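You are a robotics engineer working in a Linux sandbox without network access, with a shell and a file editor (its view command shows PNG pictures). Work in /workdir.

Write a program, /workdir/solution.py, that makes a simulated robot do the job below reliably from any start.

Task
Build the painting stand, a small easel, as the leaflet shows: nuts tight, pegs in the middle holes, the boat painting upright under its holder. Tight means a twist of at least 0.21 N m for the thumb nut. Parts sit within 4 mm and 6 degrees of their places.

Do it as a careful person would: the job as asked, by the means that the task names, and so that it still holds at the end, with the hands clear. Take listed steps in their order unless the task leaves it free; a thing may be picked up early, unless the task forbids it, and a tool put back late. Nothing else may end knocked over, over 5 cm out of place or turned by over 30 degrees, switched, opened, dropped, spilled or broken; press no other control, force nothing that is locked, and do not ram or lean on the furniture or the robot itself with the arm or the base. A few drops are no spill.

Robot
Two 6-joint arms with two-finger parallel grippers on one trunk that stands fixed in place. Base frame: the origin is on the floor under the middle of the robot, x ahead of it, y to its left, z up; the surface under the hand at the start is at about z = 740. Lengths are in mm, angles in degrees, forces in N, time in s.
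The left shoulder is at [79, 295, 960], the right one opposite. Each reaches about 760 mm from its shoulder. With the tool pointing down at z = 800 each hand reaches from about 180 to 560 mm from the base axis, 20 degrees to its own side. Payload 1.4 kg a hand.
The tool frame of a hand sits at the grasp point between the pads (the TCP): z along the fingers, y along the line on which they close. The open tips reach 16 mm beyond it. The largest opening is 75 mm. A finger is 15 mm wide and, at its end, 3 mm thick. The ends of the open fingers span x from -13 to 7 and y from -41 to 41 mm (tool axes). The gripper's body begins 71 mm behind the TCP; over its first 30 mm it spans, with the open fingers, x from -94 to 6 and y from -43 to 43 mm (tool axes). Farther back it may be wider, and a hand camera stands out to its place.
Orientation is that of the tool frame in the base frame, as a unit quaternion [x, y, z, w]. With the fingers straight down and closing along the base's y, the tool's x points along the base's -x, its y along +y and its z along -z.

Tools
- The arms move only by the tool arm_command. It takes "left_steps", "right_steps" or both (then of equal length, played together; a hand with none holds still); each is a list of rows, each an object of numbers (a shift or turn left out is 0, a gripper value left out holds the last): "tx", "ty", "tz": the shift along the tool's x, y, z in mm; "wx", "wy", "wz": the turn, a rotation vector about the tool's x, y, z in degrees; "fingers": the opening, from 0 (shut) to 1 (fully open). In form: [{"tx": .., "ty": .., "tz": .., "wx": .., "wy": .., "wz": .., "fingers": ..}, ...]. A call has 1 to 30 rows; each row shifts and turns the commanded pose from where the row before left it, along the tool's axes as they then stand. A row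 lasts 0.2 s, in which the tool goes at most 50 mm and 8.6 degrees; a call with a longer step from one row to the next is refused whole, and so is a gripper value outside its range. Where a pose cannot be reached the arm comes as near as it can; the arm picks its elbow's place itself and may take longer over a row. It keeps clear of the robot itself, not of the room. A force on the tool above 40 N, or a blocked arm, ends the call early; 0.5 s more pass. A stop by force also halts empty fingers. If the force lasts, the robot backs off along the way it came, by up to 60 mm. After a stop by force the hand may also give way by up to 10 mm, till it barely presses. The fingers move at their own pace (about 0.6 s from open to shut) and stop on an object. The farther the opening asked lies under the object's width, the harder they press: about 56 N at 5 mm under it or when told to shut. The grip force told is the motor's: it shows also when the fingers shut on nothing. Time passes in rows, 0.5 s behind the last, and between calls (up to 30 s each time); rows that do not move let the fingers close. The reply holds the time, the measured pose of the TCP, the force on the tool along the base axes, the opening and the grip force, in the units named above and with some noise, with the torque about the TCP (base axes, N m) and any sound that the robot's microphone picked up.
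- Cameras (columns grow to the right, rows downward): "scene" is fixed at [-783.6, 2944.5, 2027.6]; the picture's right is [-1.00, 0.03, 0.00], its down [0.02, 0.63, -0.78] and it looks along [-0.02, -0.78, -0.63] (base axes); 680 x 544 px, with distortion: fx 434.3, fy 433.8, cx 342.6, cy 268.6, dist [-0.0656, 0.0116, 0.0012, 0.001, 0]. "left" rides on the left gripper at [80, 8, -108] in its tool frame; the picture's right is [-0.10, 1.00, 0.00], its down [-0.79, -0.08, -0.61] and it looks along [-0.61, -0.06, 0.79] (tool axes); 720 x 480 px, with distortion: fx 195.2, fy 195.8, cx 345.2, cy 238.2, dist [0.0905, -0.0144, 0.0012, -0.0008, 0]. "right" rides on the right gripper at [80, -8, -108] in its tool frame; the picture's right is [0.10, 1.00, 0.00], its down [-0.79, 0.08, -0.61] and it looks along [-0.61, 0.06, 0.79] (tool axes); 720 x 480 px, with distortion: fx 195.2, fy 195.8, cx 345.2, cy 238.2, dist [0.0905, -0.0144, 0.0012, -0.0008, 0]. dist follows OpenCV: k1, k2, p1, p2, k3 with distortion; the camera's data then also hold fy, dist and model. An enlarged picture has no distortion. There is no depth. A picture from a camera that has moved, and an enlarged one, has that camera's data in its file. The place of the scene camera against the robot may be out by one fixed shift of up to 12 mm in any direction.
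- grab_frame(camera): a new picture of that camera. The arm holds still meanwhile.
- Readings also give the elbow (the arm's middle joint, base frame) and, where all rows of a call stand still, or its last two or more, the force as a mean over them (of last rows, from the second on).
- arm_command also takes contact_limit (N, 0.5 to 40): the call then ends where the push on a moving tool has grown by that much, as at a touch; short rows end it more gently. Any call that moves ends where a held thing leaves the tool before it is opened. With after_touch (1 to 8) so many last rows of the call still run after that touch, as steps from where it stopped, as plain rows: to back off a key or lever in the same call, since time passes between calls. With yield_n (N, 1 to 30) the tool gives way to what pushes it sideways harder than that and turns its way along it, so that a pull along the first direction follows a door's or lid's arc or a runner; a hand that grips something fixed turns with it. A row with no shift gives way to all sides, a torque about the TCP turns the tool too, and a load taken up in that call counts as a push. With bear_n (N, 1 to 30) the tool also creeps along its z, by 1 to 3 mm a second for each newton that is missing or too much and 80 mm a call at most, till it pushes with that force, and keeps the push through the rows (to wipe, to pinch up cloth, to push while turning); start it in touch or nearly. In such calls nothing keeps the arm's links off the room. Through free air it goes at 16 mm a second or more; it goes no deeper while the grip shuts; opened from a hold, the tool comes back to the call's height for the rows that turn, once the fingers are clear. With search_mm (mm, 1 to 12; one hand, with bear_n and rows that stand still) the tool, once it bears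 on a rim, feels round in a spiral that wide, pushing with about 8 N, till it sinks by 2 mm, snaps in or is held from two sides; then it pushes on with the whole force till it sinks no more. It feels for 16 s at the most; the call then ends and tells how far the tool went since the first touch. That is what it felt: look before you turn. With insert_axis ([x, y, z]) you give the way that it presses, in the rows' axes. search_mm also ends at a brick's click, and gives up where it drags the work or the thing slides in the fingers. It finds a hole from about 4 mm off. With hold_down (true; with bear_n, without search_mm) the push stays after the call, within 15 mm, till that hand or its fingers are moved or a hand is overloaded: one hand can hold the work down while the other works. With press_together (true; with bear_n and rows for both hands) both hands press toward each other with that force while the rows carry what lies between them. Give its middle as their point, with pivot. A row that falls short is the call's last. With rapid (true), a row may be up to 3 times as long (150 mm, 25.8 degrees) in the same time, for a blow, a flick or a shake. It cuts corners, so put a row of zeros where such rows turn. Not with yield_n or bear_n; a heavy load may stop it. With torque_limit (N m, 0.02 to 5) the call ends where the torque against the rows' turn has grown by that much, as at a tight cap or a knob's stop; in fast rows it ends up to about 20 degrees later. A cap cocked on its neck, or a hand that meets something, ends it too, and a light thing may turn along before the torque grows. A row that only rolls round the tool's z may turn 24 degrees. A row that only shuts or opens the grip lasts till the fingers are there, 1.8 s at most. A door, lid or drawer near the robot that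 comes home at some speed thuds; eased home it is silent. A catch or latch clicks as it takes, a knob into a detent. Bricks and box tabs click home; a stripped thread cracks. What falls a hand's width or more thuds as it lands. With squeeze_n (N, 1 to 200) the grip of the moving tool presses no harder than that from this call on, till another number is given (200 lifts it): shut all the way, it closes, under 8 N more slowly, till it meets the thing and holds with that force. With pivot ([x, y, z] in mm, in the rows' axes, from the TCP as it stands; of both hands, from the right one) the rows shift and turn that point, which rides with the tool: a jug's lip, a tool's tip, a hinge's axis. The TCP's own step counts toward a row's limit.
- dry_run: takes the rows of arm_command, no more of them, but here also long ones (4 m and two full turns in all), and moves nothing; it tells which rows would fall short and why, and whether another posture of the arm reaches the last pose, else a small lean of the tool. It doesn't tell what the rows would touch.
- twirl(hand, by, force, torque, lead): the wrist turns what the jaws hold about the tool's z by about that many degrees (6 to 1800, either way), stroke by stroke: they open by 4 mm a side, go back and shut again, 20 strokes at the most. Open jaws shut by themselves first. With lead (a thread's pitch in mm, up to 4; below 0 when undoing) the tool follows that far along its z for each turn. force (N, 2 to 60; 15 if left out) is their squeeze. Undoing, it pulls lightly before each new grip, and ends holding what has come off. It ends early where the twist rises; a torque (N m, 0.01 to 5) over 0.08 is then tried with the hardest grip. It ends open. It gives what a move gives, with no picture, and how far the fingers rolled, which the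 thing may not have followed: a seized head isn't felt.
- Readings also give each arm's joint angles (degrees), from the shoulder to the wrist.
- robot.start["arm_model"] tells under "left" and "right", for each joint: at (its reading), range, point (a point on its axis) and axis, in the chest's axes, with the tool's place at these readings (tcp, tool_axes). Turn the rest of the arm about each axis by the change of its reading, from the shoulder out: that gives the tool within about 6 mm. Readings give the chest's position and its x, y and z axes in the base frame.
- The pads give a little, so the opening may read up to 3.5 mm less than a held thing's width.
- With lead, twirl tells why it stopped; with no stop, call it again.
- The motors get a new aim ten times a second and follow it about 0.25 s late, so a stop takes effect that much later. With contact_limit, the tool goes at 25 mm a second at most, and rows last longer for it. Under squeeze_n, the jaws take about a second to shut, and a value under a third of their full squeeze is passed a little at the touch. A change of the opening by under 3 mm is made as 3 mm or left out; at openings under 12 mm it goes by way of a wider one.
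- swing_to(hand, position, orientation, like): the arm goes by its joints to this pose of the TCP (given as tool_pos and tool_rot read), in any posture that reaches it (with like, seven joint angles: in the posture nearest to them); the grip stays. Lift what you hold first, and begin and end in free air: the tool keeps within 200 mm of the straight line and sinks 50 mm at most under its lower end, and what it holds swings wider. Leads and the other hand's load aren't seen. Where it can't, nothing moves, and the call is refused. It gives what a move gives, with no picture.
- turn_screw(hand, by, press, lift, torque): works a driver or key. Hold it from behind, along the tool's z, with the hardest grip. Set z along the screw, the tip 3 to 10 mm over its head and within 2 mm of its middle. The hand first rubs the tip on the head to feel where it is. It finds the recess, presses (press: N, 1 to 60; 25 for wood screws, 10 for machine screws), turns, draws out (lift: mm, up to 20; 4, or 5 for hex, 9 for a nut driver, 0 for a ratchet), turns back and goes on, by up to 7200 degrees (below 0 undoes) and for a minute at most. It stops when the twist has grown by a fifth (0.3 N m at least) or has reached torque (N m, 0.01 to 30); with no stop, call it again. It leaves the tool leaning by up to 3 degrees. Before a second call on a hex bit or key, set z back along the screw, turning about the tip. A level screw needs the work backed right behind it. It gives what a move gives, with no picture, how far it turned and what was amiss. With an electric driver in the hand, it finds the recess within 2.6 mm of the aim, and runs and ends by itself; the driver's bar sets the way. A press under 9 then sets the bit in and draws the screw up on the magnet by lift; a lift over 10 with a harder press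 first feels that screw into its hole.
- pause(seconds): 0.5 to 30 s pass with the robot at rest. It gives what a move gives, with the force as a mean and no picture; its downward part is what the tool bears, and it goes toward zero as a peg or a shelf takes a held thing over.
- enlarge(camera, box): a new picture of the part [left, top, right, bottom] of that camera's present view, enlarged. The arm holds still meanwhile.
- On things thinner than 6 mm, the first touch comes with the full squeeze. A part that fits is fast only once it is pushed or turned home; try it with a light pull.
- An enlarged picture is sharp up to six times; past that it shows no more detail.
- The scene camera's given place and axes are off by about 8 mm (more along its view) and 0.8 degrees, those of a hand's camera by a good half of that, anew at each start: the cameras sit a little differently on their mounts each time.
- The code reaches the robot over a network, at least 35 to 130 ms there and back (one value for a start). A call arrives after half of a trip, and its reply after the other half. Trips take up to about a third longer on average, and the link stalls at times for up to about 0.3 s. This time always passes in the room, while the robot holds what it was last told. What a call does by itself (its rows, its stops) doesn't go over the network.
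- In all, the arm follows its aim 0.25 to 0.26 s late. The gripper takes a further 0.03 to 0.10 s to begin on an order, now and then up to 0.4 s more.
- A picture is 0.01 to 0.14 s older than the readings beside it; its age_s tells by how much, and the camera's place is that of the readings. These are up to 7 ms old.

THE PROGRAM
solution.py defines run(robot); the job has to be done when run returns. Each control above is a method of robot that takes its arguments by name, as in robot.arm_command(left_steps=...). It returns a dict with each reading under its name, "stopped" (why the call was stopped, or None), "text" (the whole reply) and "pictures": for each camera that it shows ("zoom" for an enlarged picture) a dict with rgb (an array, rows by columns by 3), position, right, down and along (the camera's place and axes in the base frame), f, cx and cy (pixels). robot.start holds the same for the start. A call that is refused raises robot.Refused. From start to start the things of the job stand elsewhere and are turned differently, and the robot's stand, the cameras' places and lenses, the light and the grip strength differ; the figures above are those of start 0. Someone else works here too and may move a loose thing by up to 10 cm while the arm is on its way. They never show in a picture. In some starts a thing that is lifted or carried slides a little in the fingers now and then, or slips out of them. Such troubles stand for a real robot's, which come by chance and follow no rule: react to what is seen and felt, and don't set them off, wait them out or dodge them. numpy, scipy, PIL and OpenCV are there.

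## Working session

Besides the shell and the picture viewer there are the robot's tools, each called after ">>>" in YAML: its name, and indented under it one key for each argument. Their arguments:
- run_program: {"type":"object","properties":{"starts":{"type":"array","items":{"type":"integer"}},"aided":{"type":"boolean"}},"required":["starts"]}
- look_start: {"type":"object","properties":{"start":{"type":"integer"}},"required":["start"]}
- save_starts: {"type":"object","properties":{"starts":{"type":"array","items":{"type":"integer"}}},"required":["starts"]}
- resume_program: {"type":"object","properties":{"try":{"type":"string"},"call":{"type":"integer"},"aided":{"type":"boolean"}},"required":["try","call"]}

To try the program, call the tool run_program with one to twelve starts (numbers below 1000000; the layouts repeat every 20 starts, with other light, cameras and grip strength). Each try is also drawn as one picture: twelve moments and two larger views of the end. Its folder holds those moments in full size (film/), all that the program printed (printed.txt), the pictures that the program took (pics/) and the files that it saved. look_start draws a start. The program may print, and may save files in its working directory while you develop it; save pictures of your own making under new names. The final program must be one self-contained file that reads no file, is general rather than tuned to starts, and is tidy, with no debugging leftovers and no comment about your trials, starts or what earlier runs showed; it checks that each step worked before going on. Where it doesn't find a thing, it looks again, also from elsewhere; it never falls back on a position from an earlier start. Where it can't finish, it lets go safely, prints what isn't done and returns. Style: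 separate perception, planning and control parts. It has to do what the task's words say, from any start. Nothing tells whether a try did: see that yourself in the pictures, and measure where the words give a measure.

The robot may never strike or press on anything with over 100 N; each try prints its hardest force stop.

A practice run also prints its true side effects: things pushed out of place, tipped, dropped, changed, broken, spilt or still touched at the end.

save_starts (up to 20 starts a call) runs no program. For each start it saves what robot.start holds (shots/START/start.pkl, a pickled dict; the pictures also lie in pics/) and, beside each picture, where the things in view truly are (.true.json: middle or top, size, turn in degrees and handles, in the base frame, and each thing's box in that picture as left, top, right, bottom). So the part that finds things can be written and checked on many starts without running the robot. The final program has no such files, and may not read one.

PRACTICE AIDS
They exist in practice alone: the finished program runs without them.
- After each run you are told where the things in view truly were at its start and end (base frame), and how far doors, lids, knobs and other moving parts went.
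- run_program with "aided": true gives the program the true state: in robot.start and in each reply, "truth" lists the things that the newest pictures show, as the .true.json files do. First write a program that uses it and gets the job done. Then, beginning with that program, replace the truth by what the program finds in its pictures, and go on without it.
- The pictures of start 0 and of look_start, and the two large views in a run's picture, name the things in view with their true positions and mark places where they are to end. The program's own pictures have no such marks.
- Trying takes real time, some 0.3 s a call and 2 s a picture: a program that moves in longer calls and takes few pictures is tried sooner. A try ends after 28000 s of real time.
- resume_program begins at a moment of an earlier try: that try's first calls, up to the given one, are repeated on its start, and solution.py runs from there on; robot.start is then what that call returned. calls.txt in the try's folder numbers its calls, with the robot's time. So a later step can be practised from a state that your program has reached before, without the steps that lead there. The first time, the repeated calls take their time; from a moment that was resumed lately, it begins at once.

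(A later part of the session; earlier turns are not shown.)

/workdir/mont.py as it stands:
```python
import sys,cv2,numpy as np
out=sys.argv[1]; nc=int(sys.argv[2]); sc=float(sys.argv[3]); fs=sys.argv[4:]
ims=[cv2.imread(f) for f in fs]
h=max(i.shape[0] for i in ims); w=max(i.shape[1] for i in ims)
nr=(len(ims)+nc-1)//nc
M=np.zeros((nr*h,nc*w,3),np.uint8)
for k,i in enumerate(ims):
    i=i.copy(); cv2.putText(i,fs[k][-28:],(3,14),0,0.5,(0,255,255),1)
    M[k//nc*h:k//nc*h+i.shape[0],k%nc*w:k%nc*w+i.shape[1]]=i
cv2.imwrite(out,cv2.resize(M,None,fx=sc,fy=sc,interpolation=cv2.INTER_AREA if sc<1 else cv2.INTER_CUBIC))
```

>>> run_program:
  starts: [144,145,146,147,148,149,150,151]

```text
start 144: the program ran to its end; ended at 1724 s after 1009 calls; force stops 0; side effects: none; picture: runs/066_start144/film.png
truly, at the start (base frame, mm): easel base middle [406.0, 44.0, 775.0], turned 99.0 degrees; easel upright middle [278.0, 350.0, 749.0], turned 1.0 degrees; ledge peg middle [298.0, -162.0, 758.0], turned -87.0 degrees; easel upright middle [323.0, 343.0, 749.0], turned 2.0 degrees; ledge peg middle [301.0, -222.0, 758.0], turned -87.0 degrees; easel mast middle [203.0, 387.0, 746.0], turned 3.0 degrees; cross rail middle [375.0, 340.0, 747.0], turned -92.0 degrees; canvas ledge middle [460.0, 343.0, 755.0], turned -93.0 degrees; canvas holder middle [256.0, -371.0, 751.0], turned 89.0 degrees; boat painting middle [498.0, -240.0, 836.0], turned -101.0 degrees; thumb nut middle [218.0, 152.0, 747.0], turned -11.0 degrees; thumb nut middle [401.0, -287.0, 747.0], turned -65.0 degrees; peg rest middle [295.0, -192.0, 749.0], turned -87.0 degrees; slotted rest middle [498.0, -240.0, 755.0], turned -101.0 degrees; leaflet middle [690.0, 332.0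, 873.0], turned -81.0 degrees
truly, at the end (base frame, mm): easel base middle [343.0, 49.0, 775.0], turned -104.0 degrees; easel upright middle [319.0, -48.0, 871.0], turned 76.0 degrees; ledge peg middle [298.0, -162.0, 758.0], turned -87.0 degrees; easel upright middle [366.0, 146.0, 871.0], turned 75.0 degrees; ledge peg middle [301.0, -222.0, 758.0], turned -87.0 degrees; easel mast middle [203.0, 387.0, 746.0], turned 3.0 degrees; cross rail middle [355.0, 46.0, 962.0], turned -104.0 degrees; canvas ledge middle [460.0, 343.0, 755.0], turned -93.0 degrees; canvas holder middle [256.0, -371.0, 751.0], turned 89.0 degrees; boat painting middle [498.0, -240.0, 836.0], turned -101.0 degrees; thumb nut middle [381.0, 143.0, 976.0], turned 54.0 degrees; thumb nut middle [391.0, -389.0, 754.0], turned -138.0 degrees; peg rest middle [295.0, -192.0, 749.0], turned -87.0 degrees; slotted rest middle [498.0, -240.0, 755.0], turned -101.0 degrees
Trouble: the nut has slipped out of the fingers
Trouble: the nut does not show on the easel
Trouble: the nut is not where it was
Trouble: the nut and its place cannot be seen together
Trouble: the nut is not where it was
Trouble: the nut is not where it was
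Trouble: the nut is not where it was
Trouble: the nut is not where it was
Trouble: the nut is not where it was
Trouble: the nut is not where it was
NOT DONE right nut

start 145: the program ran to its end; ended at 1901 s after 1224 calls; force stops 0; side effects: none; picture: runs/066_start145/film.png
truly, at the start (base frame, mm): easel base middle [450.0, 92.0, 775.0], turned 89.0 degrees; easel upright middle [340.0, 406.0, 749.0], turned -4.0 degrees; ledge peg middle [414.0, -82.0, 758.0], turned -109.0 degrees; easel upright middle [408.0, 398.0, 749.0], turned 1.0 degrees; ledge peg middle [394.0, -140.0, 758.0], turned -109.0 degrees; easel mast middle [255.0, 369.0, 746.0], turned -8.0 degrees; cross rail middle [449.0, 398.0, 747.0], turned -90.0 degrees; canvas ledge middle [506.0, 411.0, 755.0], turned -88.0 degrees; canvas holder middle [463.0, -238.0, 751.0], turned 114.0 degrees; boat painting middle [639.0, -92.0, 836.0], turned -88.0 degrees; thumb nut middle [256.0, -282.0, 747.0], turned 136.0 degrees; peg rest middle [400.0, -109.0, 749.0], turned -109.0 degrees
truly, at the end (base frame, mm): easel base middle [398.0, 113.0, 775.0], turned -90.0 degrees; easel upright middle [398.0, 213.0, 871.0], turned 90.0 degrees; ledge peg middle [365.0, 13.0, 844.0], turned -84.0 degrees; easel upright middle [399.0, 13.0, 871.0], turned 90.0 degrees; ledge peg middle [364.0, 212.0, 844.0], turned -77.0 degrees; easel mast middle [406.0, 113.0, 920.0], turned -90.0 degrees; cross rail middle [412.0, 113.0, 962.0], turned 90.0 degrees; canvas ledge middle [364.0, 113.0, 857.0], turned -90.0 degrees; canvas holder middle [413.0, 112.0, 1042.0], turned -90.0 degrees; boat painting middle [390.0, 113.0, 950.0], turned -90.0 degrees; thumb nut middle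 [413.0, 13.0, 976.0], turned 180.0 degrees; thumb nut middle [412.0, 213.0, 976.0], turned -168.0 degrees; peg rest middle [400.0, -109.0, 749.0], turned -108.0 degrees
BUILT

start 146: the program ran to its end; ended at 2175 s after 1372 calls; force stops 0; side effects: none; picture: runs/066_start146/film.png
truly, at the start (base frame, mm): easel base middle [495.0, 38.0, 775.0], turned -82.0 degrees; easel upright middle [359.0, 308.0, 749.0], turned 8.0 degrees; ledge peg middle [354.0, -206.0, 758.0], turned -79.0 degrees; easel upright middle [454.0, 298.0, 749.0], turned -4.0 degrees; ledge peg middle [365.0, -266.0, 758.0], turned -79.0 degrees; easel mast middle [288.0, 271.0, 746.0], turned 4.0 degrees; cross rail middle [500.0, 325.0, 747.0], turned -90.0 degrees; canvas ledge middle [557.0, 352.0, 755.0], turned -92.0 degrees; canvas holder middle [589.0, -393.0, 751.0], turned -167.0 degrees; boat painting middle [599.0, -236.0, 836.0], turned -78.0 degrees; thumb nut middle [299.0, -86.0, 747.0], turned 173.0 degrees; thumb nut middle [291.0, -326.0, 747.0], turned 35.0 degrees; peg rest middle [355.0, -237.0, 749.0], turned -79.0 degrees; slotted rest middle [599.0, -236.0, 755.0], turned -78.0 degrees
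truly, at the end (base frame, mm): easel base middle [339.0, 18.0, 775.0], turned -96.0 degrees; easel upright middle [349.0, 118.0, 871.0], turned 84.0 degrees; ledge peg middle [295.0, -78.0, 844.0], turned -122.0 degrees; easel upright middle [329.0, -81.0, 871.0], turned 84.0 degrees; ledge peg middle [315.0, 121.0, 844.0], turned -125.0 degrees; easel mast middle [346.0, 18.0, 920.0], turned -96.0 degrees; cross rail middle [353.0, 17.0, 962.0], turned -96.0 degrees; canvas ledge middle [305.0, 21.0, 857.0], turned -96.0 degrees; canvas holder middle [353.0, 16.0, 1042.0], turned -96.0 degrees; boat painting middle [331.0, 18.0, 950.0], turned -96.0 degrees; thumb nut middle [344.0, -83.0, 976.0], turned 133.0 degrees; thumb nut middle [364.0, 116.0, 976.0], turned 88.0 degrees; peg rest middle [355.0, -237.0, 749.0], turned -79.0 degrees
Trouble: the ledge does not sit in its place
Trouble: the ledge does not sit in its place
Trouble: the ledge has slipped out of the fingers
Trouble: the ledge does not sit in its place
BUILT

start 147: the program ran to its end; ended at 1800 s after 1120 calls; force stops 0; side effects: none; picture: runs/066_start147/film.png
truly, at the start (base frame, mm): easel base middle [308.0, -38.0, 775.0], turned 78.0 degrees; easel upright middle [275.0, 268.0, 749.0], turned -3.0 degrees; ledge peg middle [318.0, -265.0, 758.0], turned -74.0 degrees; easel upright middle [361.0, 325.0, 749.0], turned 8.0 degrees; ledge peg middle [335.0, -324.0, 758.0], turned -74.0 degrees; easel mast middle [220.0, 314.0, 746.0], turned 0.0 degrees; cross rail middle [523.0, 155.0, 747.0], turned -81.0 degrees; canvas ledge middle [429.0, 284.0, 755.0], turned -90.0 degrees; canvas holder middle [409.0, -427.0, 751.0], turned -64.0 degrees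; boat painting middle [548.0, -203.0, 836.0], turned -118.0 degrees; thumb nut middle [232.0, -259.0, 747.0], turned -56.0 degrees; thumb nut middle [256.0, -399.0, 747.0], turned -107.0 degrees; peg rest middle [323.0, -296.0, 749.0], turned -74.0 degrees; slotted rest middle [548.0, -203.0, 755.0], turned -118.0 degrees; leaflet middle [715.0, 331.0, 873.0], turned -76.0 degrees
truly, at the end (base frame, mm): easel base middle [331.0, -19.0, 775.0], turned -105.0 degrees; easel upright middle [357.0, 77.0, 871.0], turned 75.0 degrees; ledge peg middle [271.0, -106.0, 844.0], turned -112.0 degrees; easel upright middle [304.0, -115.0, 871.0], turned 75.0 degrees; ledge peg middle [325.0, 87.0, 844.0], turned -118.0 degrees; easel mast middle [338.0, -21.0, 920.0], turned -105.0 degrees; cross rail middle [343.0, -23.0, 962.0], turned -105.0 degrees; canvas ledge middle [298.0, -9.0, 857.0], turned -105.0 degrees; canvas holder middle [344.0, -22.0, 1042.0], turned -105.0 degrees; boat painting middle [322.0, -17.0, 950.0], turned -106.0 degrees; thumb nut middle [371.0, 73.0, 976.0], turned -12.0 degrees; thumb nut middle [318.0, -119.0, 976.0], turned -123.0 degrees; peg rest middle [323.0, -296.0, 749.0], turned -74.0 degrees; slotted rest middle [544.0, -202.0, 755.0], turned -118.0 degrees
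  REFUSED left [ 75.3  21.6 113.3  -3.7 136.6  41. ] [-15.    9.2 150.6  29.2  18.4 -95.5] out of reach, approached as far as the arm can: row 1 (row
Trouble: the rail is not where it was
  BARRED right [  -8.9   36.9  123.9   74.7   10.  -102.4] [ 79.9 -42.3 124.7  66.4 124.6  80. ] [ 59.9  28.1  90.9  56.2  85.1 -43.9] right hand woul
BUILT

start 148: the program ran to its end; ended at 2064 s after 1400 calls; force stops 0; side effects: none; picture: runs/066_start148/film.png
truly, at the start (base frame, mm): easel base middle [328.0, -30.0, 775.0], turned 17.0 degrees; easel upright middle [279.0, 302.0, 749.0], turned 1.0 degrees; ledge peg middle [432.0, -234.0, 758.0], turned -66.0 degrees; easel upright middle [334.0, 281.0, 749.0], turned -6.0 degrees; ledge peg middle [456.0, -290.0, 758.0], turned -66.0 degrees; easel mast middle [205.0, 305.0, 746.0], turned 11.0 degrees; cross rail middle [409.0, 282.0, 747.0], turned 88.0 degrees; canvas ledge middle [489.0, 299.0, 755.0], turned -81.0 degrees; canvas holder middle [336.0, -524.0, 751.0], turned -157.0 degrees; boat painting middle [557.0, -190.0, 836.0], turned -86.0 degrees; thumb nut middle [253.0, -279.0, 747.0], turned -149.0 degrees; thumb nut middle [470.0, -350.0, 747.0], turned 178.0 degrees; peg rest middle [440.0, -264.0, 749.0], turned -66.0 degrees; slotted rest middle [557.0, -190.0, 755.0], turned -86.0 degrees; leaflet middle [690.0, 252.0, 873.0], turned -84.0 degrees
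truly, at the end (base frame, mm): easel base middle [323.0, -24.0, 775.0], turned -77.0 degrees; easel upright middle [346.0, -122.0, 871.0], turned 103.0 degrees; ledge peg middle [266.0, 65.0, 844.0], turned -70.0 degrees; easel upright middle [299.0, 73.0, 871.0], turned 104.0 degrees; ledge peg middle [313.0, -129.0, 844.0], turned -90.0 degrees; easel mast middle [329.0, -23.0, 920.0], turned 103.0 degrees; cross rail middle [335.0, -22.0, 962.0], turned 103.0 degrees; canvas ledge middle [289.0, -32.0, 857.0], turned -76.0 degrees; canvas holder middle [335.0, -21.0, 1043.0], turned -77.0 degrees; boat painting middle [314.0, -27.0, 950.0], turned -77.0 degrees; thumb nut middle [360.0, -118.0, 976.0], turned -52.0 degrees; thumb nut middle [313.0, 76.0, 976.0], turned 78.0 degrees; peg rest middle [439.0, -264.0, 749.0], turned -65.0 degrees; slotted rest middle [549.0, -188.0, 755.0], turned -85.0 degrees
BUILT

start 149: the program ran to its end; ended at 1773 s after 1115 calls; force stops 0; side effects: none; picture: runs/066_start149/film.png
truly, at the start (base frame, mm): easel base middle [501.0, -118.0, 775.0], turned 93.0 degrees; easel upright middle [421.0, 224.0, 749.0], turned -6.0 degrees; ledge peg middle [409.0, -289.0, 758.0], turned -87.0 degrees; easel upright middle [490.0, 224.0, 749.0], turned 0.0 degrees; ledge peg middle [412.0, -350.0, 758.0], turned -87.0 degrees; easel mast middle [346.0, 212.0, 746.0], turned -3.0 degrees; cross rail middle [536.0, 235.0, 747.0], turned 94.0 degrees; canvas ledge middle [639.0, 253.0, 755.0], turned -95.0 degrees; canvas holder middle [554.0, -536.0, 751.0], turned 116.0 degrees; boat painting middle [680.0, -321.0, 836.0], turned -80.0 degrees; thumb nut middle [344.0, -73.0, 747.0], turned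 97.0 degrees; thumb nut middle [505.0, -426.0, 747.0], turned 2.0 degrees; peg rest middle [406.0, -319.0, 749.0], turned -87.0 degrees
truly, at the end (base frame, mm): easel base middle [360.0, -84.0, 774.0], turned -81.0 degrees; easel upright middle [374.0, -182.0, 871.0], turned 98.0 degrees; ledge peg middle [341.0, -188.0, 843.0], turned -106.0 degrees; easel upright middle [344.0, 15.0, 870.0], turned 99.0 degrees; ledge peg middle [311.0, 10.0, 842.0], turned -86.0 degrees; easel mast middle [366.0, -83.0, 919.0], turned -81.0 degrees; cross rail middle [371.0, -82.0, 961.0], turned 98.0 degrees; canvas ledge middle [324.0, -89.0, 855.0], turned -82.0 degrees; canvas holder middle [371.0, -82.0, 1041.0], turned -81.0 degrees; boat painting middle [348.0, -87.0, 949.0], turned -82.0 degrees; thumb nut middle [387.0, -180.0, 975.0], turned 154.0 degrees; thumb nut middle [357.0, 17.0, 975.0], turned -54.0 degrees; peg rest middle [406.0, -320.0, 749.0], turned -87.0 degrees
BUILT

start 150: the program ran to its end; ended at 2030 s after 1360 calls; force stops 0; side effects: none; picture: runs/066_start150/film.png
truly, at the start (base frame, mm): easel base middle [438.0, -50.0, 775.0], turned -86.0 degrees; easel upright middle [327.0, 247.0, 749.0], turned -2.0 degrees; ledge peg middle [397.0, -265.0, 758.0], turned -88.0 degrees; easel upright middle [380.0, 245.0, 749.0], turned 1.0 degrees; ledge peg middle [399.0, -326.0, 758.0], turned -88.0 degrees; easel mast middle [251.0, 206.0, 746.0], turned 9.0 degrees; cross rail middle [430.0, 251.0, 747.0], turned -94.0 degrees; canvas ledge middle [508.0, 241.0, 755.0], turned 91.0 degrees; canvas holder middle [363.0, -515.0, 751.0], turned -113.0 degrees; boat painting middle [627.0, -272.0, 836.0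], turned -100.0 degrees; thumb nut middle [504.0, -276.0, 747.0], turned -79.0 degrees; thumb nut middle [433.0, -430.0, 747.0], turned -51.0 degrees; peg rest middle [394.0, -296.0, 749.0], turned -88.0 degrees
truly, at the end (base frame, mm): easel base middle [361.0, -50.0, 775.0], turned -80.0 degrees; easel upright middle [344.0, 49.0, 871.0], turned 100.0 degrees; ledge peg middle [311.0, 42.0, 844.0], turned -86.0 degrees; easel upright middle [378.0, -149.0, 871.0], turned 99.0 degrees; ledge peg middle [344.0, -155.0, 844.0], turned -87.0 degrees; easel mast middle [368.0, -49.0, 920.0], turned -80.0 degrees; cross rail middle [373.0, -49.0, 962.0], turned -80.0 degrees; canvas ledge middle [326.0, -57.0, 857.0], turned -80.0 degrees; canvas holder middle [374.0, -48.0, 1043.0], turned -80.0 degrees; boat painting middle [351.0, -52.0, 950.0], turned -80.0 degrees; thumb nut middle [392.0, -146.0, 976.0], turned 24.0 degrees; thumb nut middle [359.0, 51.0, 976.0], turned -112.0 degrees; peg rest middle [394.0, -294.0, 749.0], turned -89.0 degrees
Trouble: the base has slipped out of the fingers
Trouble: the nut has slipped out of the fingers
BUILT

start 151: the program ran to its end; ended at 1675 s after 1102 calls; force stops 0; side effects: none; picture: runs/066_start151/film.png
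truly, at the start (base frame, mm): easel base middle [452.0, -4.0, 775.0], turned -91.0 degrees; easel upright middle [344.0, 273.0, 749.0], turned -2.0 degrees; ledge peg middle [322.0, -222.0, 758.0], turned -80.0 degrees; easel upright middle [390.0, 274.0, 749.0], turned 0.0 degrees; ledge peg middle [333.0, -282.0, 758.0], turned -80.0 degrees; easel mast middle [264.0, 282.0, 746.0], turned -9.0 degrees; cross rail middle [449.0, 291.0, 747.0], turned 88.0 degrees; canvas ledge middle [568.0, 295.0, 755.0], turned 94.0 degrees; canvas holder middle [400.0, -424.0, 751.0], turned 55.0 degrees; boat painting middle [540.0, -248.0, 836.0], turned -107.0 degrees; thumb nut middle [241.0, -191.0, 747.0], turned 60.0 degrees; thumb nut middle [449.0, -306.0, 747.0], turned 75.0 degrees; peg rest middle [323.0, -253.0, 749.0], turned -80.0 degrees; slotted rest middle [540.0, -248.0, 755.0], turned -107.0 degrees
truly, at the end (base frame, mm): easel base middle [350.0, -10.0, 775.0], turned -76.0 degrees; easel upright middle [374.0, -107.0, 871.0], turned 104.0 degrees; ledge peg middle [341.0, -114.0, 844.0], turned -89.0 degrees; easel upright middle [326.0, 87.0, 871.0], turned 104.0 degrees; ledge peg middle [293.0, 79.0, 844.0], turned -78.0 degrees; easel mast middle [357.0, -8.0, 920.0], turned -76.0 degrees; cross rail middle [363.0, -7.0, 962.0], turned 104.0 degrees; canvas ledge middle [317.0, -18.0, 857.0], turned -76.0 degrees; canvas holder middle [363.0, -6.0, 1042.0], turned -77.0 degrees; boat painting middle [341.0, -11.0, 950.0], turned -76.0 degrees; thumb nut middle [340.0, 91.0, 976.0], turned 130.0 degrees; thumb nut middle [388.0, -103.0, 976.0], turned 12.0 degrees; peg rest middle [323.0, -247.0, 749.0], turned -79.0 degrees; slotted rest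 middle [540.0, -248.0, 755.0], turned -107.0 degrees
BUILT
```

```bash
cd /workdir/runs && awk '/CP left nut/{f=1} f' 066_start144/log.txt | grep -v '^    \[' | cut -c1-220 | head -120
```

```text
CP left nut call=438 t=687
[438] take nut right m=5.8 last=True at [ 395. -287.  762.] z=[ 4. -1. -9.] w=28.0 skew=0
  s46 r nut 0.80/107 [-1.1  0.4 -0.3 -0.1 -1.   0.2] x3 
  s47 r nut* 0.90/93 [ 1.3  0.2 -1.   0.4 -0.9  0.3] x1 
  boss 51 28
  width 26.9
  [453] stopped: stopped in row 7 (right hand): the held thing left the tool; the commanded pose is now the measured one
Trouble: the nut has slipped out of the fingers
  s48 l base 0.60/884 [-1.5 -0.7  0.9  0.   0.2  0.2] x1 
[460] search nut[ 362. -265.  807.]
  s49 r base 0.61/572 [ 0.5 -2.9 -0.8 -0.1 -0.1  0.2] nut 0.09/94 [-2.1 -9.1  0.6  2.8  1.2  0.2] nut 0.18/90 [  8.5 -20.7  11.4  -4.6   5.1  -2.1] x1 NO
  s50 l base 0.65/222 [-1.6  1.8 -0.3 -0.6  0.1 -1.2] nut 0.02/63 [ 0.3  0.   0.5 -0.4 -0.1  0. ] nut 0.03/65 [-4.5  0.4  0.6 -0.9 -0.   0. ] x4 NO
  s51 l base 0.59/500 [ 0.2  2.3  0.1 -0.1  0.2  0.2] nut 0.09/73 [-1.  -0.3  2.1  1.7  1.  -0.2] nut 0.12/72 [-8.3 -4.5 10.7 -1.3 -2.  -1.1] x6 NO
  s52 l base 0.44/286 [ 1.7 -0.4 -0.8 -0.1 -0.1  0.2] nut 0.08/61 [ 4.8 -8.5  0.3 -1.7 -0.6 -0.2] nut 0.19/33 [  7.1 -12.6 -11.1  -4.5  -3.8   0. ] x2 NO
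  s53 l nut 0.00/0 [-0.  0.  0. -0. -0. -0.] x-1 NO
  s54 l nut 0.00/0 [-0.  0.  0. -0. -0. -0.] x-1 NO
  s55 l nut 0.00/0 [-0.  0.  0. -0. -0. -0.] x-1 NO
hunt nut False
  s56 r base 0.57/599 [ 0.5 -1.8  0.3  0.2 -0.1  0.2] nut 0.11/38 [-2.5  5.6 -2.  -1.2 -0.1 -0.1] x1 NO
Trouble: the nut does not show on the easel
  s57 l base 0.61/881 [ 0.2  0.9  1.2  0.1  0.1 -0. ] x1 
[548] search nut[332. -54. 958.]
  s58 r nut 0.57/59 [-2.3  3.7 -6.4 13.5 -7.4 -1.4] x3 
  s59 r nut 0.26/43 [-0.3  1.2 -0.4 -0.2  0.7  0.5] nut 0.31/40 [ 0.8 -0.4 -3.5 -9.3 -1.7  0. ] x-1 NO
[573] take nut right m=6.1 last=True at [ 334. -250.  763.] z=[  2.  -2. -10.] w=28.0 skew=0
  s60 r nut 0.27/98 [ 3.7 -4.8 -0.7  1.2 -1.6  2.2] nut 0.29/95 [ 4.  -5.3 -1.2  2.4 -4.4  3.7] x-1 NO
Trouble: the nut is not where it was
  s61 l base 0.61/882 [ 0.6 -0.1  0.1  0.  -0.  -0. ] x0 
[584] search nut[ 337. -252.  749.]
  s62 r nut 0.51/46 [ 4.7 -4.7 -0.8  0.   0.2  1.5] x4 
  s63 r nut 0.21/37 [ 1.7 -0.8  0.  -0.  -0.2 -0.1] x-1 NO
[592] take nut right m=5.8 last=True at [ 340. -253.  762.] z=[ 1. -4. -9.] w=28.0 skew=0
  s64 r nut 0.27/101 [ 1.1 -2.5 -2.  -0.2  0.4 -1.2] nut 0.53/104 [-6.6  4.2 -1.3 -6.4 16.8  1. ] x6 
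  colours 0.61
  s65 r nut* 0.34/95 [ 1.7 -5.7  2.1  0.1  1.1 -0.1] nut* 0.35/97 [ 1.8 -5.8  2.   0.1  1.4  0. ] x-1 NO
  boss 2 -14
  width 27.6
  s66 r nut* 0.33/99 [ 1.  -5.9  7.8 -4.5  0.  -0.1] nut* 0.33/98 [ 2.4 -6.8  1.4 -1.2 -0.2  0.1] x-1 NO
  boss -3 -12
  s67 r base 0.51/583 [-0.   0.3  1.5  0.2 -0.1  0.1] nut* 0.30/80 [ 2.  -5.6  2.4 -1.1  0.4  0.1] nut* 0.30/84 [ 2.1 -4.7  3.3 -1.5 -0.1 -0.2] x1 NO
  s68 r base 0.53/538 [ 0.5  1.  -1.1 -0.2  0.1 -0.2] nut* 0.32/97 [ 0.7 -0.1  6.7  3.  -1.4  0.1] nut* 0.33/96 [ 1.9 -5.7  2.2  0.9  1.6  0.2] x1 NO
  s69 l base 0.59/284 [-0.6  2.9 -1.8  0.2  0.1 -0.1] nut* 0.30/55 [ 1.8 -4.2  0.  -4.1 -0.3 -0. ] nut* 0.28/56 [ -0.7  -1.6   5.8 -13.4  -2.2  -0.1] x2 NO
  s70 l base 0.44/234 [ 0.3 -1.6  0.1 -0.3  0.2 -0.1] nut* 0.25/69 [-1.  -0.6  0.9  2.1  2.8  0.1] nut* 0.24/69 [-1.5 -0.2  1.   2.1  2.8  0. ] x2 NO
  s71 l base 0.50/513 [-0.4 -1.3  0.6  0.  -0.3  0.4] nut* 0.31/32 [-1.6 -3.   8.7 -6.6 -2.3 -0. ] x6 NO
  s72 l base 0.58/284 [-1.6  2.4 -0.4  0.1 -0.   0.1] nut* 0.28/54 [ 1.7 -2.4  0.6 -1.1  0.3  0. ] nut* 0.26/56 [ 2.9 -6.6  1.8 10.8  3.8  0. ] x12 NO
Trouble: the nut and its place cannot be seen together
[632] put_away
  s73 r nut* 0.29/100 [-0.3 -3.9  9.1 -4.3  0.3  0. ] nut* 0.36/97 [ 1.9 -6.3  1.6 -0.1  2.6  0.1] x-1 NO
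  boss -8 -13
  s74 r nut 0.27/99 [ -1.1 -13.9   0.4  -0.6   0.   -3.5] nut 0.53/101 [ -7.7  -8.7  -1.2 -10.6  16.7  -4.4] x8 
  colours 0.59
  s75 l base 0.60/884 [ 0.8 -1.4  1.  -0.  -0.  -0. ] x1 
[648] take nut right m=1.2 last=True at [ 387. -389.  762.] z=[  0.   1. -10.] w=28.0 skew=0
  s76 r nut 0.17/100 [-0.   3.5  3.1  0.5 -0.7  0.1] nut 0.19/99 [ 9.8 -3.9  2.   0.6 -1.5 -8. ] x-1 NO
Trouble: the nut is not where it was
  s77 l base 0.60/889 [-0.2 -0.2  0.4  0.   0.   0. ] x0 
[660] search nut[ 387. -388.  746.]
[718] take nut right m=1.2 last=True at [ 386. -388.  762.] z=[  1.   0. -10.] w=28.0 skew=0
  s78 r nut 0.20/100 [ 1.   3.1  2.4  0.6 -0.3 -1.1] nut 0.22/99 [ 3.   4.1  0.5  0.6 -2.7 -1.6] x-1 NO
Trouble: the nut is not where it was
  s79 l base 0.61/878 [ 0.5 -0.   0.4 -0.  -0.1  0. ] x0 
[730] search nut[ 387. -388.  746.]
[789] take nut right m=1.1 last=True at [ 387. -389.  762.] z=[  0.   1. -10.] w=28.0 skew=0
  s80 r nut 0.19/99 [ 0.1  2.9  2.6 -0.3 -0.2  0.4] nut 0.20/103 [ 0.2  2.8  1.1  9.2 -0.9  1.1] x-1 NO
Trouble: the nut is not where it was
  s81 l base 0.61/879 [-0.2  1.1  1.   0.2 -0.2  0.1] x2 
[801] search nut[ 387. -388.  746.]
[859] take nut right m=1.1 last=True at [ 387. -389.  762.] z=[  0.   1. -10.] w=28.0 skew=0
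  s82 r nut 0.21/97 [ 9.4 -3.5  2.8 -0.1 -0.4  0.2] nut 0.23/100 [ 9.8 -3.   2.6  1.2 -1.1 -0.7] x-1 NO
Trouble: the nut is not where it was
  s83 l base 0.61/888 [ 0.2 -0.3 -0.3 -0.   0.1 -0. ] x0 
[871] search nut[ 387. -388.  746.]
[930] take nut right m=1.1 last=True at [ 387. -389.  762.] z=[  0.   1. -10.] w=28.0 skew=0
  s84 r nut 0.19/99 [-0.1  3.4  2.8  0.3 -0.2 -0.3] nut 0.20/98 [ 9.7 -3.7  2.   1.6 -1.4  0.1] x-1 NO
Trouble: the nut is not where it was
  s85 l base 0.60/889 [-0.4 -0.2 -0.1  0.   0.  -0. ] x0 
[942] search nut[ 387. -388.  746.]
[1000] take nut right m=1.1 last=True at [ 386. -388.  762.] z=[  1.   0. -10.] w=28.0 skew=0
  s86 r nut 0.20/100 [ 0.7  2.7  2.5  0.4 -0.4 -0.9] nut 0.22/107 [ 2.5  3.9 -0.2 11.6 -5.9 -1. ] x-1 NO
Trouble: the nut is not where it was
NOT DONE right nut
```

```bash
cd /workdir/runs && for d in 066_*; do echo $d; grep -E 'twists|strokes|boss' $d/log.txt | cut -c1-200; done
```

```text
066_start144
  boss 34 5
  boss 30 6
  boss 29 6
   twists 0.12 [11, 17, 24, 21, 24, 32, 25, 28, 22, 16, 13, 11]
   twists 0.12 [15, 12, 13, 22, 25, 36, 42]
   twists 0.12 [13, 18, 26, 34, 40]
   strokes 14 14 20 left
  boss 51 28
  boss 2 -14
  boss -3 -12
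  boss -8 -13
066_start145
  boss 18 8
  boss 38 5
  boss 33 7
  boss 49 18
  boss 50 18
   twists 0.13 [3, 12, 19, 15, 14, 20, 23, 25, 30, 31, 40]
   twists 0.13 [17, 24, 14, 6, 4, 13, 11, 34, 34, 44]
   strokes 16 16 18 left
  boss 30 -1
  boss 32 4
  boss 26 3
  boss 28 6
   twists 0.13 [10, 6, 9, 11, 16, 9, 6, 30, 23, 23, 27, 29]
   twists 0.13 [10, 9, -1, 13, 17, 32, 33, 33]
   strokes 20 20 15 left
066_start146
  boss 36 20
  boss 37 23
  boss 21 5
  boss 31 -1
  boss 32 -2
   twists 0.11 [-2, 9, 4, 9, 14, 17, 21, 23, 29, 30, 32]
   twists 0.11 [12, 4, 10, 21, 33, 32, 35]
   strokes 15 15 19 left
  boss 46 22
  boss 42 20
  boss 43 19
   twists 0.14 [5, 7, 9, 17, 19, 24, 25, 26, 32, 39]
   twists 0.14 [14, 34, 36, 36]
   strokes 15 15 20 right
066_start147
  boss 38 11
  boss 29 5
  boss 35 9
   twists 0.11 [10, 11, 10, 7, 9, 13, 19, 22, 21, 23, 22, 34]
   twists 0.11 [11, 12, 3, 12, 21, 28, 38]
   strokes 15 15 19 left
  boss 51 24
  boss 50 22
  boss 47 19
   twists 0.09 [9, 8, 11, 13, 14, 20, 23, 27, 25, 34, 29]
   twists 0.09 [-1, 8, 21, 27, 32, 38]
   strokes 15 15 19 right
066_start148
  boss 48 18
  boss 50 18
  boss 51 18
   twists 0.22 [-15, -15, -13, -13, -13, -17, -15, -19, -16, -14, -15, -16]
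   twists 0.22 [-10, -14, -14, -16, -15, -13, -13, -12, -11, -14, -15, -17]
   twists 0.24 [-16, -13, -18, -14, -18, -19, -15, -17, -18, -16, -18, -15]
   twists 0.24 [-8, -14, -16, -7, -14, -13, -10, -15, -19, -9, -14, -8]
   twists 0.24 [-15, -18, -20, -16, -11, -17, -15, -15, -15, -13, -14, -16]
   twists 0.24 [-12, -18, -15, -15, -19, -13, -14, -14, -16, -12, -14, -10]
   twists 0.24 [-10, -14, -20, -17, -14, -19, -12, -13, -19, -12, -9, -17]
   twists 0.23 [-16, -16, -15, -15, -11, -15, -18, -18, -14, -12, -15, -17]
   twists 0.23 [-16, -13, -15, -16, -15, -17, -16, -18, -15, -15, -13, -12]
   twists 0.23 [-12, -18, -10, -12, -14, -18, -17, -14, -17, -13, -15, -17]
   twists 0.23 [-14, -14, -13, -15, -14, -13, -23, -12, -15, -15, -14, -17]
   twists 0.21 [2, 9, 5, 12, 5, 0, -6, 8, 10, 11, 17, 24]
   twists 0.21 [2, 0, 2, 4, 1, 7, 2, 7, 1, 6, 12, 7]
   twists 0.21 [6, 17, 9, 9, 9, 3, -2, 0, 15, 19, 22, 8]
   twists 0.21 [10, 23, 10, 2, 9, 10, 6, 14, 10, 9, 14, 18]
   twists 0.21 [4, 13, 16, 12, 3, -3, -5, 16, 23, 28, 33, 33]
   twists 0.21 [23, 15, 19, 24, 13, 18, 11, 18, 17, 12, 16, 16]
   twists 0.21 [3, 9, 11, 2, -5, 1, 16, 20, 30, 38]
   twists 0.21 [18, 32, 27, 11, 8, 4, 1, -3, 4, 7, 14, 16]
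   twists 0.21 [14, 25, 14, 10, 8, 0, -12, 5, 10, 29, 41, 42]
   twists 0.21 [21, 51, 36]
   strokes 12 25 16 right
  boss 53 29
  boss 50 27
  boss 51 29
   twists 0.17 [-4, 3, 4, 4, 2, 0, -3, 2, 6, 7, 10, 13]
   twists 0.17 [10, 18, 26, 28, 27, 23, 33, 33]
   twists 0.17 [24, 36, 30]
   strokes 15 16 19 right
066_start149
  boss 31 14
  boss 40 24
  boss 47 16
  boss 51 19
  boss 51 19
   twists 0.15 [0, 12, 10, 10, 16, 16, 23, 21, 30, 32, 32]
   twists 0.15 [8, 26, 40, 43]
   strokes 19 19 16 right
  boss 47 25
  boss 44 23
  boss 44 24
   twists 0.13 [6, 4, 7, 17, 16, 17, 22, 21, 18, 10, 6, 12]
   twists 0.13 [13, 21, 28, 33, 32]
   twists 0.13 [29, 31, 41]
   strokes 15 16 19 right
066_start150
  boss 40 16
  boss 45 16
  boss 44 16
   twists 0.12 [-2, -1, 3, -4, -2, -9, -6, -3, -1, -1, -2, 0]
   twists 0.19 [-7, -15, -11, -9, -9, -11, -12, -11, -10, -13, -5, -11]
   twists 0.21 [-12, -10, -13, -13, -13, -19, -13, -10, -18, -9, -6, -12]
   twists 0.21 [-13, -2, -6, -15, -9, -10, -12, -8, -12, -4, -12, -11]
   twists 0.22 [-20, -18, -13, -14, -13, -12, -15, -15, -16, -8, -15, -13]
   twists 0.22 [-6, -1, 4, 7, 4, 8, 9, 12, 12, 8, 3, 4]
   twists 0.22 [-6, 5, 6, 19, 11, 14, 20, 32, 33, 29]
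   twists 0.22 [7, 26, 26, 37]
   strokes 17 23 15 right
  boss 44 20
  boss 42 19
  boss 41 18
  boss 42 21
   twists 0.2 [-21, -11, -17, -12, -16, -18, -10, -13, -14, -9, -18, -10]
   twists 0.15 [6, 6, 5, 8, 17, 17, 19, 24, 28, 30, 33]
   twists 0.15 [4, 4, 16, 21, 35, 34]
   strokes 15 16 19 right
066_start151
  boss 44 17
  boss 44 15
  boss 44 13
   twists 0.09 [20, 18, 23, 25, 25, 38]
   twists 0.09 [16, 17, 19, 15, 11, 17, 23, 33, 31]
   strokes 15 15 20 left
  boss 46 16
  boss 49 21
  boss 50 22
   twists 0.17 [-1, 1, 5, 2, 3, 4, 12, 11, 14, 20, 16, 20]
   twists 0.17 [8, 5, 2, -2, 9, 19, 24, 29, 31, 32]
   twists 0.17 [-8, 0, 14, 23, 28, 35, 37]
   strokes 15 15 19 right
```

```bash
cd /workdir && python3 mont.py v/a.png 3 0.7 runs/066_start144/s58.jpg runs/066_start144/s60.jpg runs/066_start144/s64.jpg runs/066_start144/s65.jpg runs/066_start144/s74.jpg runs/066_start144/s76.jpg; cat src/20_kit.py
```

```text
# =============================================================================
# The kit. A part's x is the easel's width, its -y the front and its z is up.
# =============================================================================

TABLE = 740.0
BEAM = shift(0, -9.3, 65.4) @ turn(X, -8)        # the top of the base's beam; the easel's own axes
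FRONT = turn(X, 90)                              # a face that looks to the front
DOWN = turn(Y, 180)
SPAN, SOCKET_DEPTH = 100.0, 40.0


def stick(width, depth, levels):
    """A bar along z; levels are (z, how much narrower it is there on each side)."""
    return Solid(np.vstack([oblong(width - 2 * less, depth - 2 * less) + z * Z for z, less in levels]))


def both(solid):
    return [solid, Solid(solid.corners * (-1, 1, 1), solid.tone)]


BASE = Shape(
    [*both(box((85, 115), (-110, 110), (3, 19.7))),
     box((-85, 85), (-102.9, -75.2), (6, 16.8), "dark"), box((-85, 85), (70.2, 100.5), (5.1, 16.4)),
     box((-125, 125), (-20.2, 20.2), (-51.5, 0), at=BEAM)],
    [(oblong(24, 18), BEAM @ shift(-SPAN, -0.5)), (oblong(24, 18), BEAM @ shift(SPAN, -0.5)),
     (oblong(30, 12), BEAM @ shift(0, -0.5))])
UPRIGHT = Shape([stick(24, 18, [(0, 1.5), (2.5, 0), (190, 0)]), rod(2.9, (190, 211), "steel", 12)],
                [(ring(4.1, 12), turn(Z, face) @ shift(0, -9, z) @ FRONT) for z in (50, 75, 100) for face in (0, 180)])
RAIL = Shape([box((-118, 118), (-12, 12), (0, 14))],
             [(ring(4.7, 12), shift(x, 0, 14)) for x in (-SPAN, SPAN)] + [(oblong(30.5, 13.6), shift(z=14))])
NUT = Shape([rod(14, (4, 14), "brass", 20), rod(8, (0, 4), "brass", 12)], [(ring(3, 12), face) for face in (shift(z=14), DOWN)])
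MAST = Shape([stick(30, 12, [(0, 3), (6, 0), (304, 0), (310, 3)])])
PEG = Shape([rod(10, (0, 11.6)), rod(6.1, (11.6, 58)), rod(4.1, (58, 75), sides=12)])
LEDGE = Shape([box((-125, 125), (-22, 22), (8, 20)), box((-125, 125), (-22, -17), (20, 29), "dark"),
               box((-125, 125), (-5.8, -1), (20, 23.7)),
               *both(box((81.7, 92.8), (-21, 14.7), (0, 8))), *both(box((107.5, 119), (-21, 14.7), (0, 8)))])
PAINTING = Shape([box((-65, 65), (-8, 8), (0, 180), "canvas")])
HOLDER = Shape([box((-28, 28), (-26, 26), (7, 22.6)), box((-28, 28), (-26, -21), (0, 7), "dark"),
                box((-28, 28), (21, 26), (0, 7))], [(oblong(31, 12.6), shift(0, 11, 22.6))])
PEG_REST = Shape([box((-50, 50), (-18, 18), (0, 11.5), "dark"),
                  *(rib for x in (21.4, 36.6) for rib in both(box((x, x + 3), (-18, 18), (11.5, 17.8), "dark")))])
PAINTING_REST = Shape([box((-50, 50), (-40, 40), (0, 5.5), "dark"),
                       *(box((-50, 50), (9.5 * s, 20.5 * s), (5.5, 30), "dark") for s in (-1, 1))])
LEAFLET = Shape([Solid([(x, y, z) for x in (-210, 210) for y, z in ((-96, 0), (38, 265), (96, 0))], "paper")])

LYING = turn(X, -90)                             # the length along y, the front up
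ROUND = [turn(Z, angle) for angle in range(0, 360, 30)]
RACKED = [shift(x, -32.3, 18) @ LYING for x in (-30.5, 30.5)]


class Kind:
    """A sort of part: its shape, the turns in which it can rest on the table, the poses that bring
    it onto itself, how high the first of those turns have it on a stand, and where that may be under it."""

    def __init__(self, name, shape, turns=(np.eye(4),), alike=(np.eye(4),), raised=(), stands=()):
        self.name, self.shape, self.alike, self.raised, self.stands = name, shape, list(alike), len(raised), stands
        self.rests = []
        for turned, height in itertools.zip_longest(turns, raised, fillvalue=0):
            corners = apply(turned, shape.corners)
            self.rests.append(shift(*height * Z - corners.min(0) - np.ptp(corners, axis=0) * (0.5, 0.5, 0)) @ turned)

    def period(self, rest):
        """After what turn on the table it looks the same again."""
        turns = [about(rest, same) for same in self.alike]
        return min(round(heading(T[:3, 0])) % 360 or 360 for T in turns if T[2, 2] > 0.99)


def lying(*rolls):
    return [LYING @ turn(Z, roll) for roll in rolls]


KINDS = {kind.name: kind for kind in (
    Kind("base", BASE),
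    Kind("leaflet", LEAFLET),
    Kind("painting", PAINTING, [np.eye(4)] * 2, raised=[6], stands=[np.eye(4)]),
    Kind("painting rest", PAINTING_REST, alike=ROUND[::6]),
    Kind("mast", MAST, lying(0, 90), [a @ b for a in ROUND[::6] for b in (np.eye(4), shift(z=310) @ DOWN)]),
    Kind("ledge", LEDGE, [turn(X, angle) for angle in (0, 90, -90, 193)]),
    Kind("rail", RAIL, [turn(X, 0), turn(X, 90)], ROUND[::6]),
    Kind("upright", UPRIGHT, lying(0, 90), ROUND[::6]),
    Kind("holder", HOLDER, [turn(X, 0), DOWN, turn(X, 90), turn(X, -90), turn(Y, 90), turn(Y, -90)]),
    Kind("peg rack", PEG_REST.joined(PEG, RACKED[0]).joined(PEG, RACKED[1])),
    Kind("peg rest", PEG_REST, alike=ROUND[::6]),
    Kind("peg", PEG, [turn(X, angle) for angle in (-90, -101, -74, -95.3)], ROUND, [8, 8, 0], [shift(x, -7) for x in (-30.5, 30.5)]),
    Kind("nut", NUT, [turn(X, 0), DOWN], ROUND))}
```

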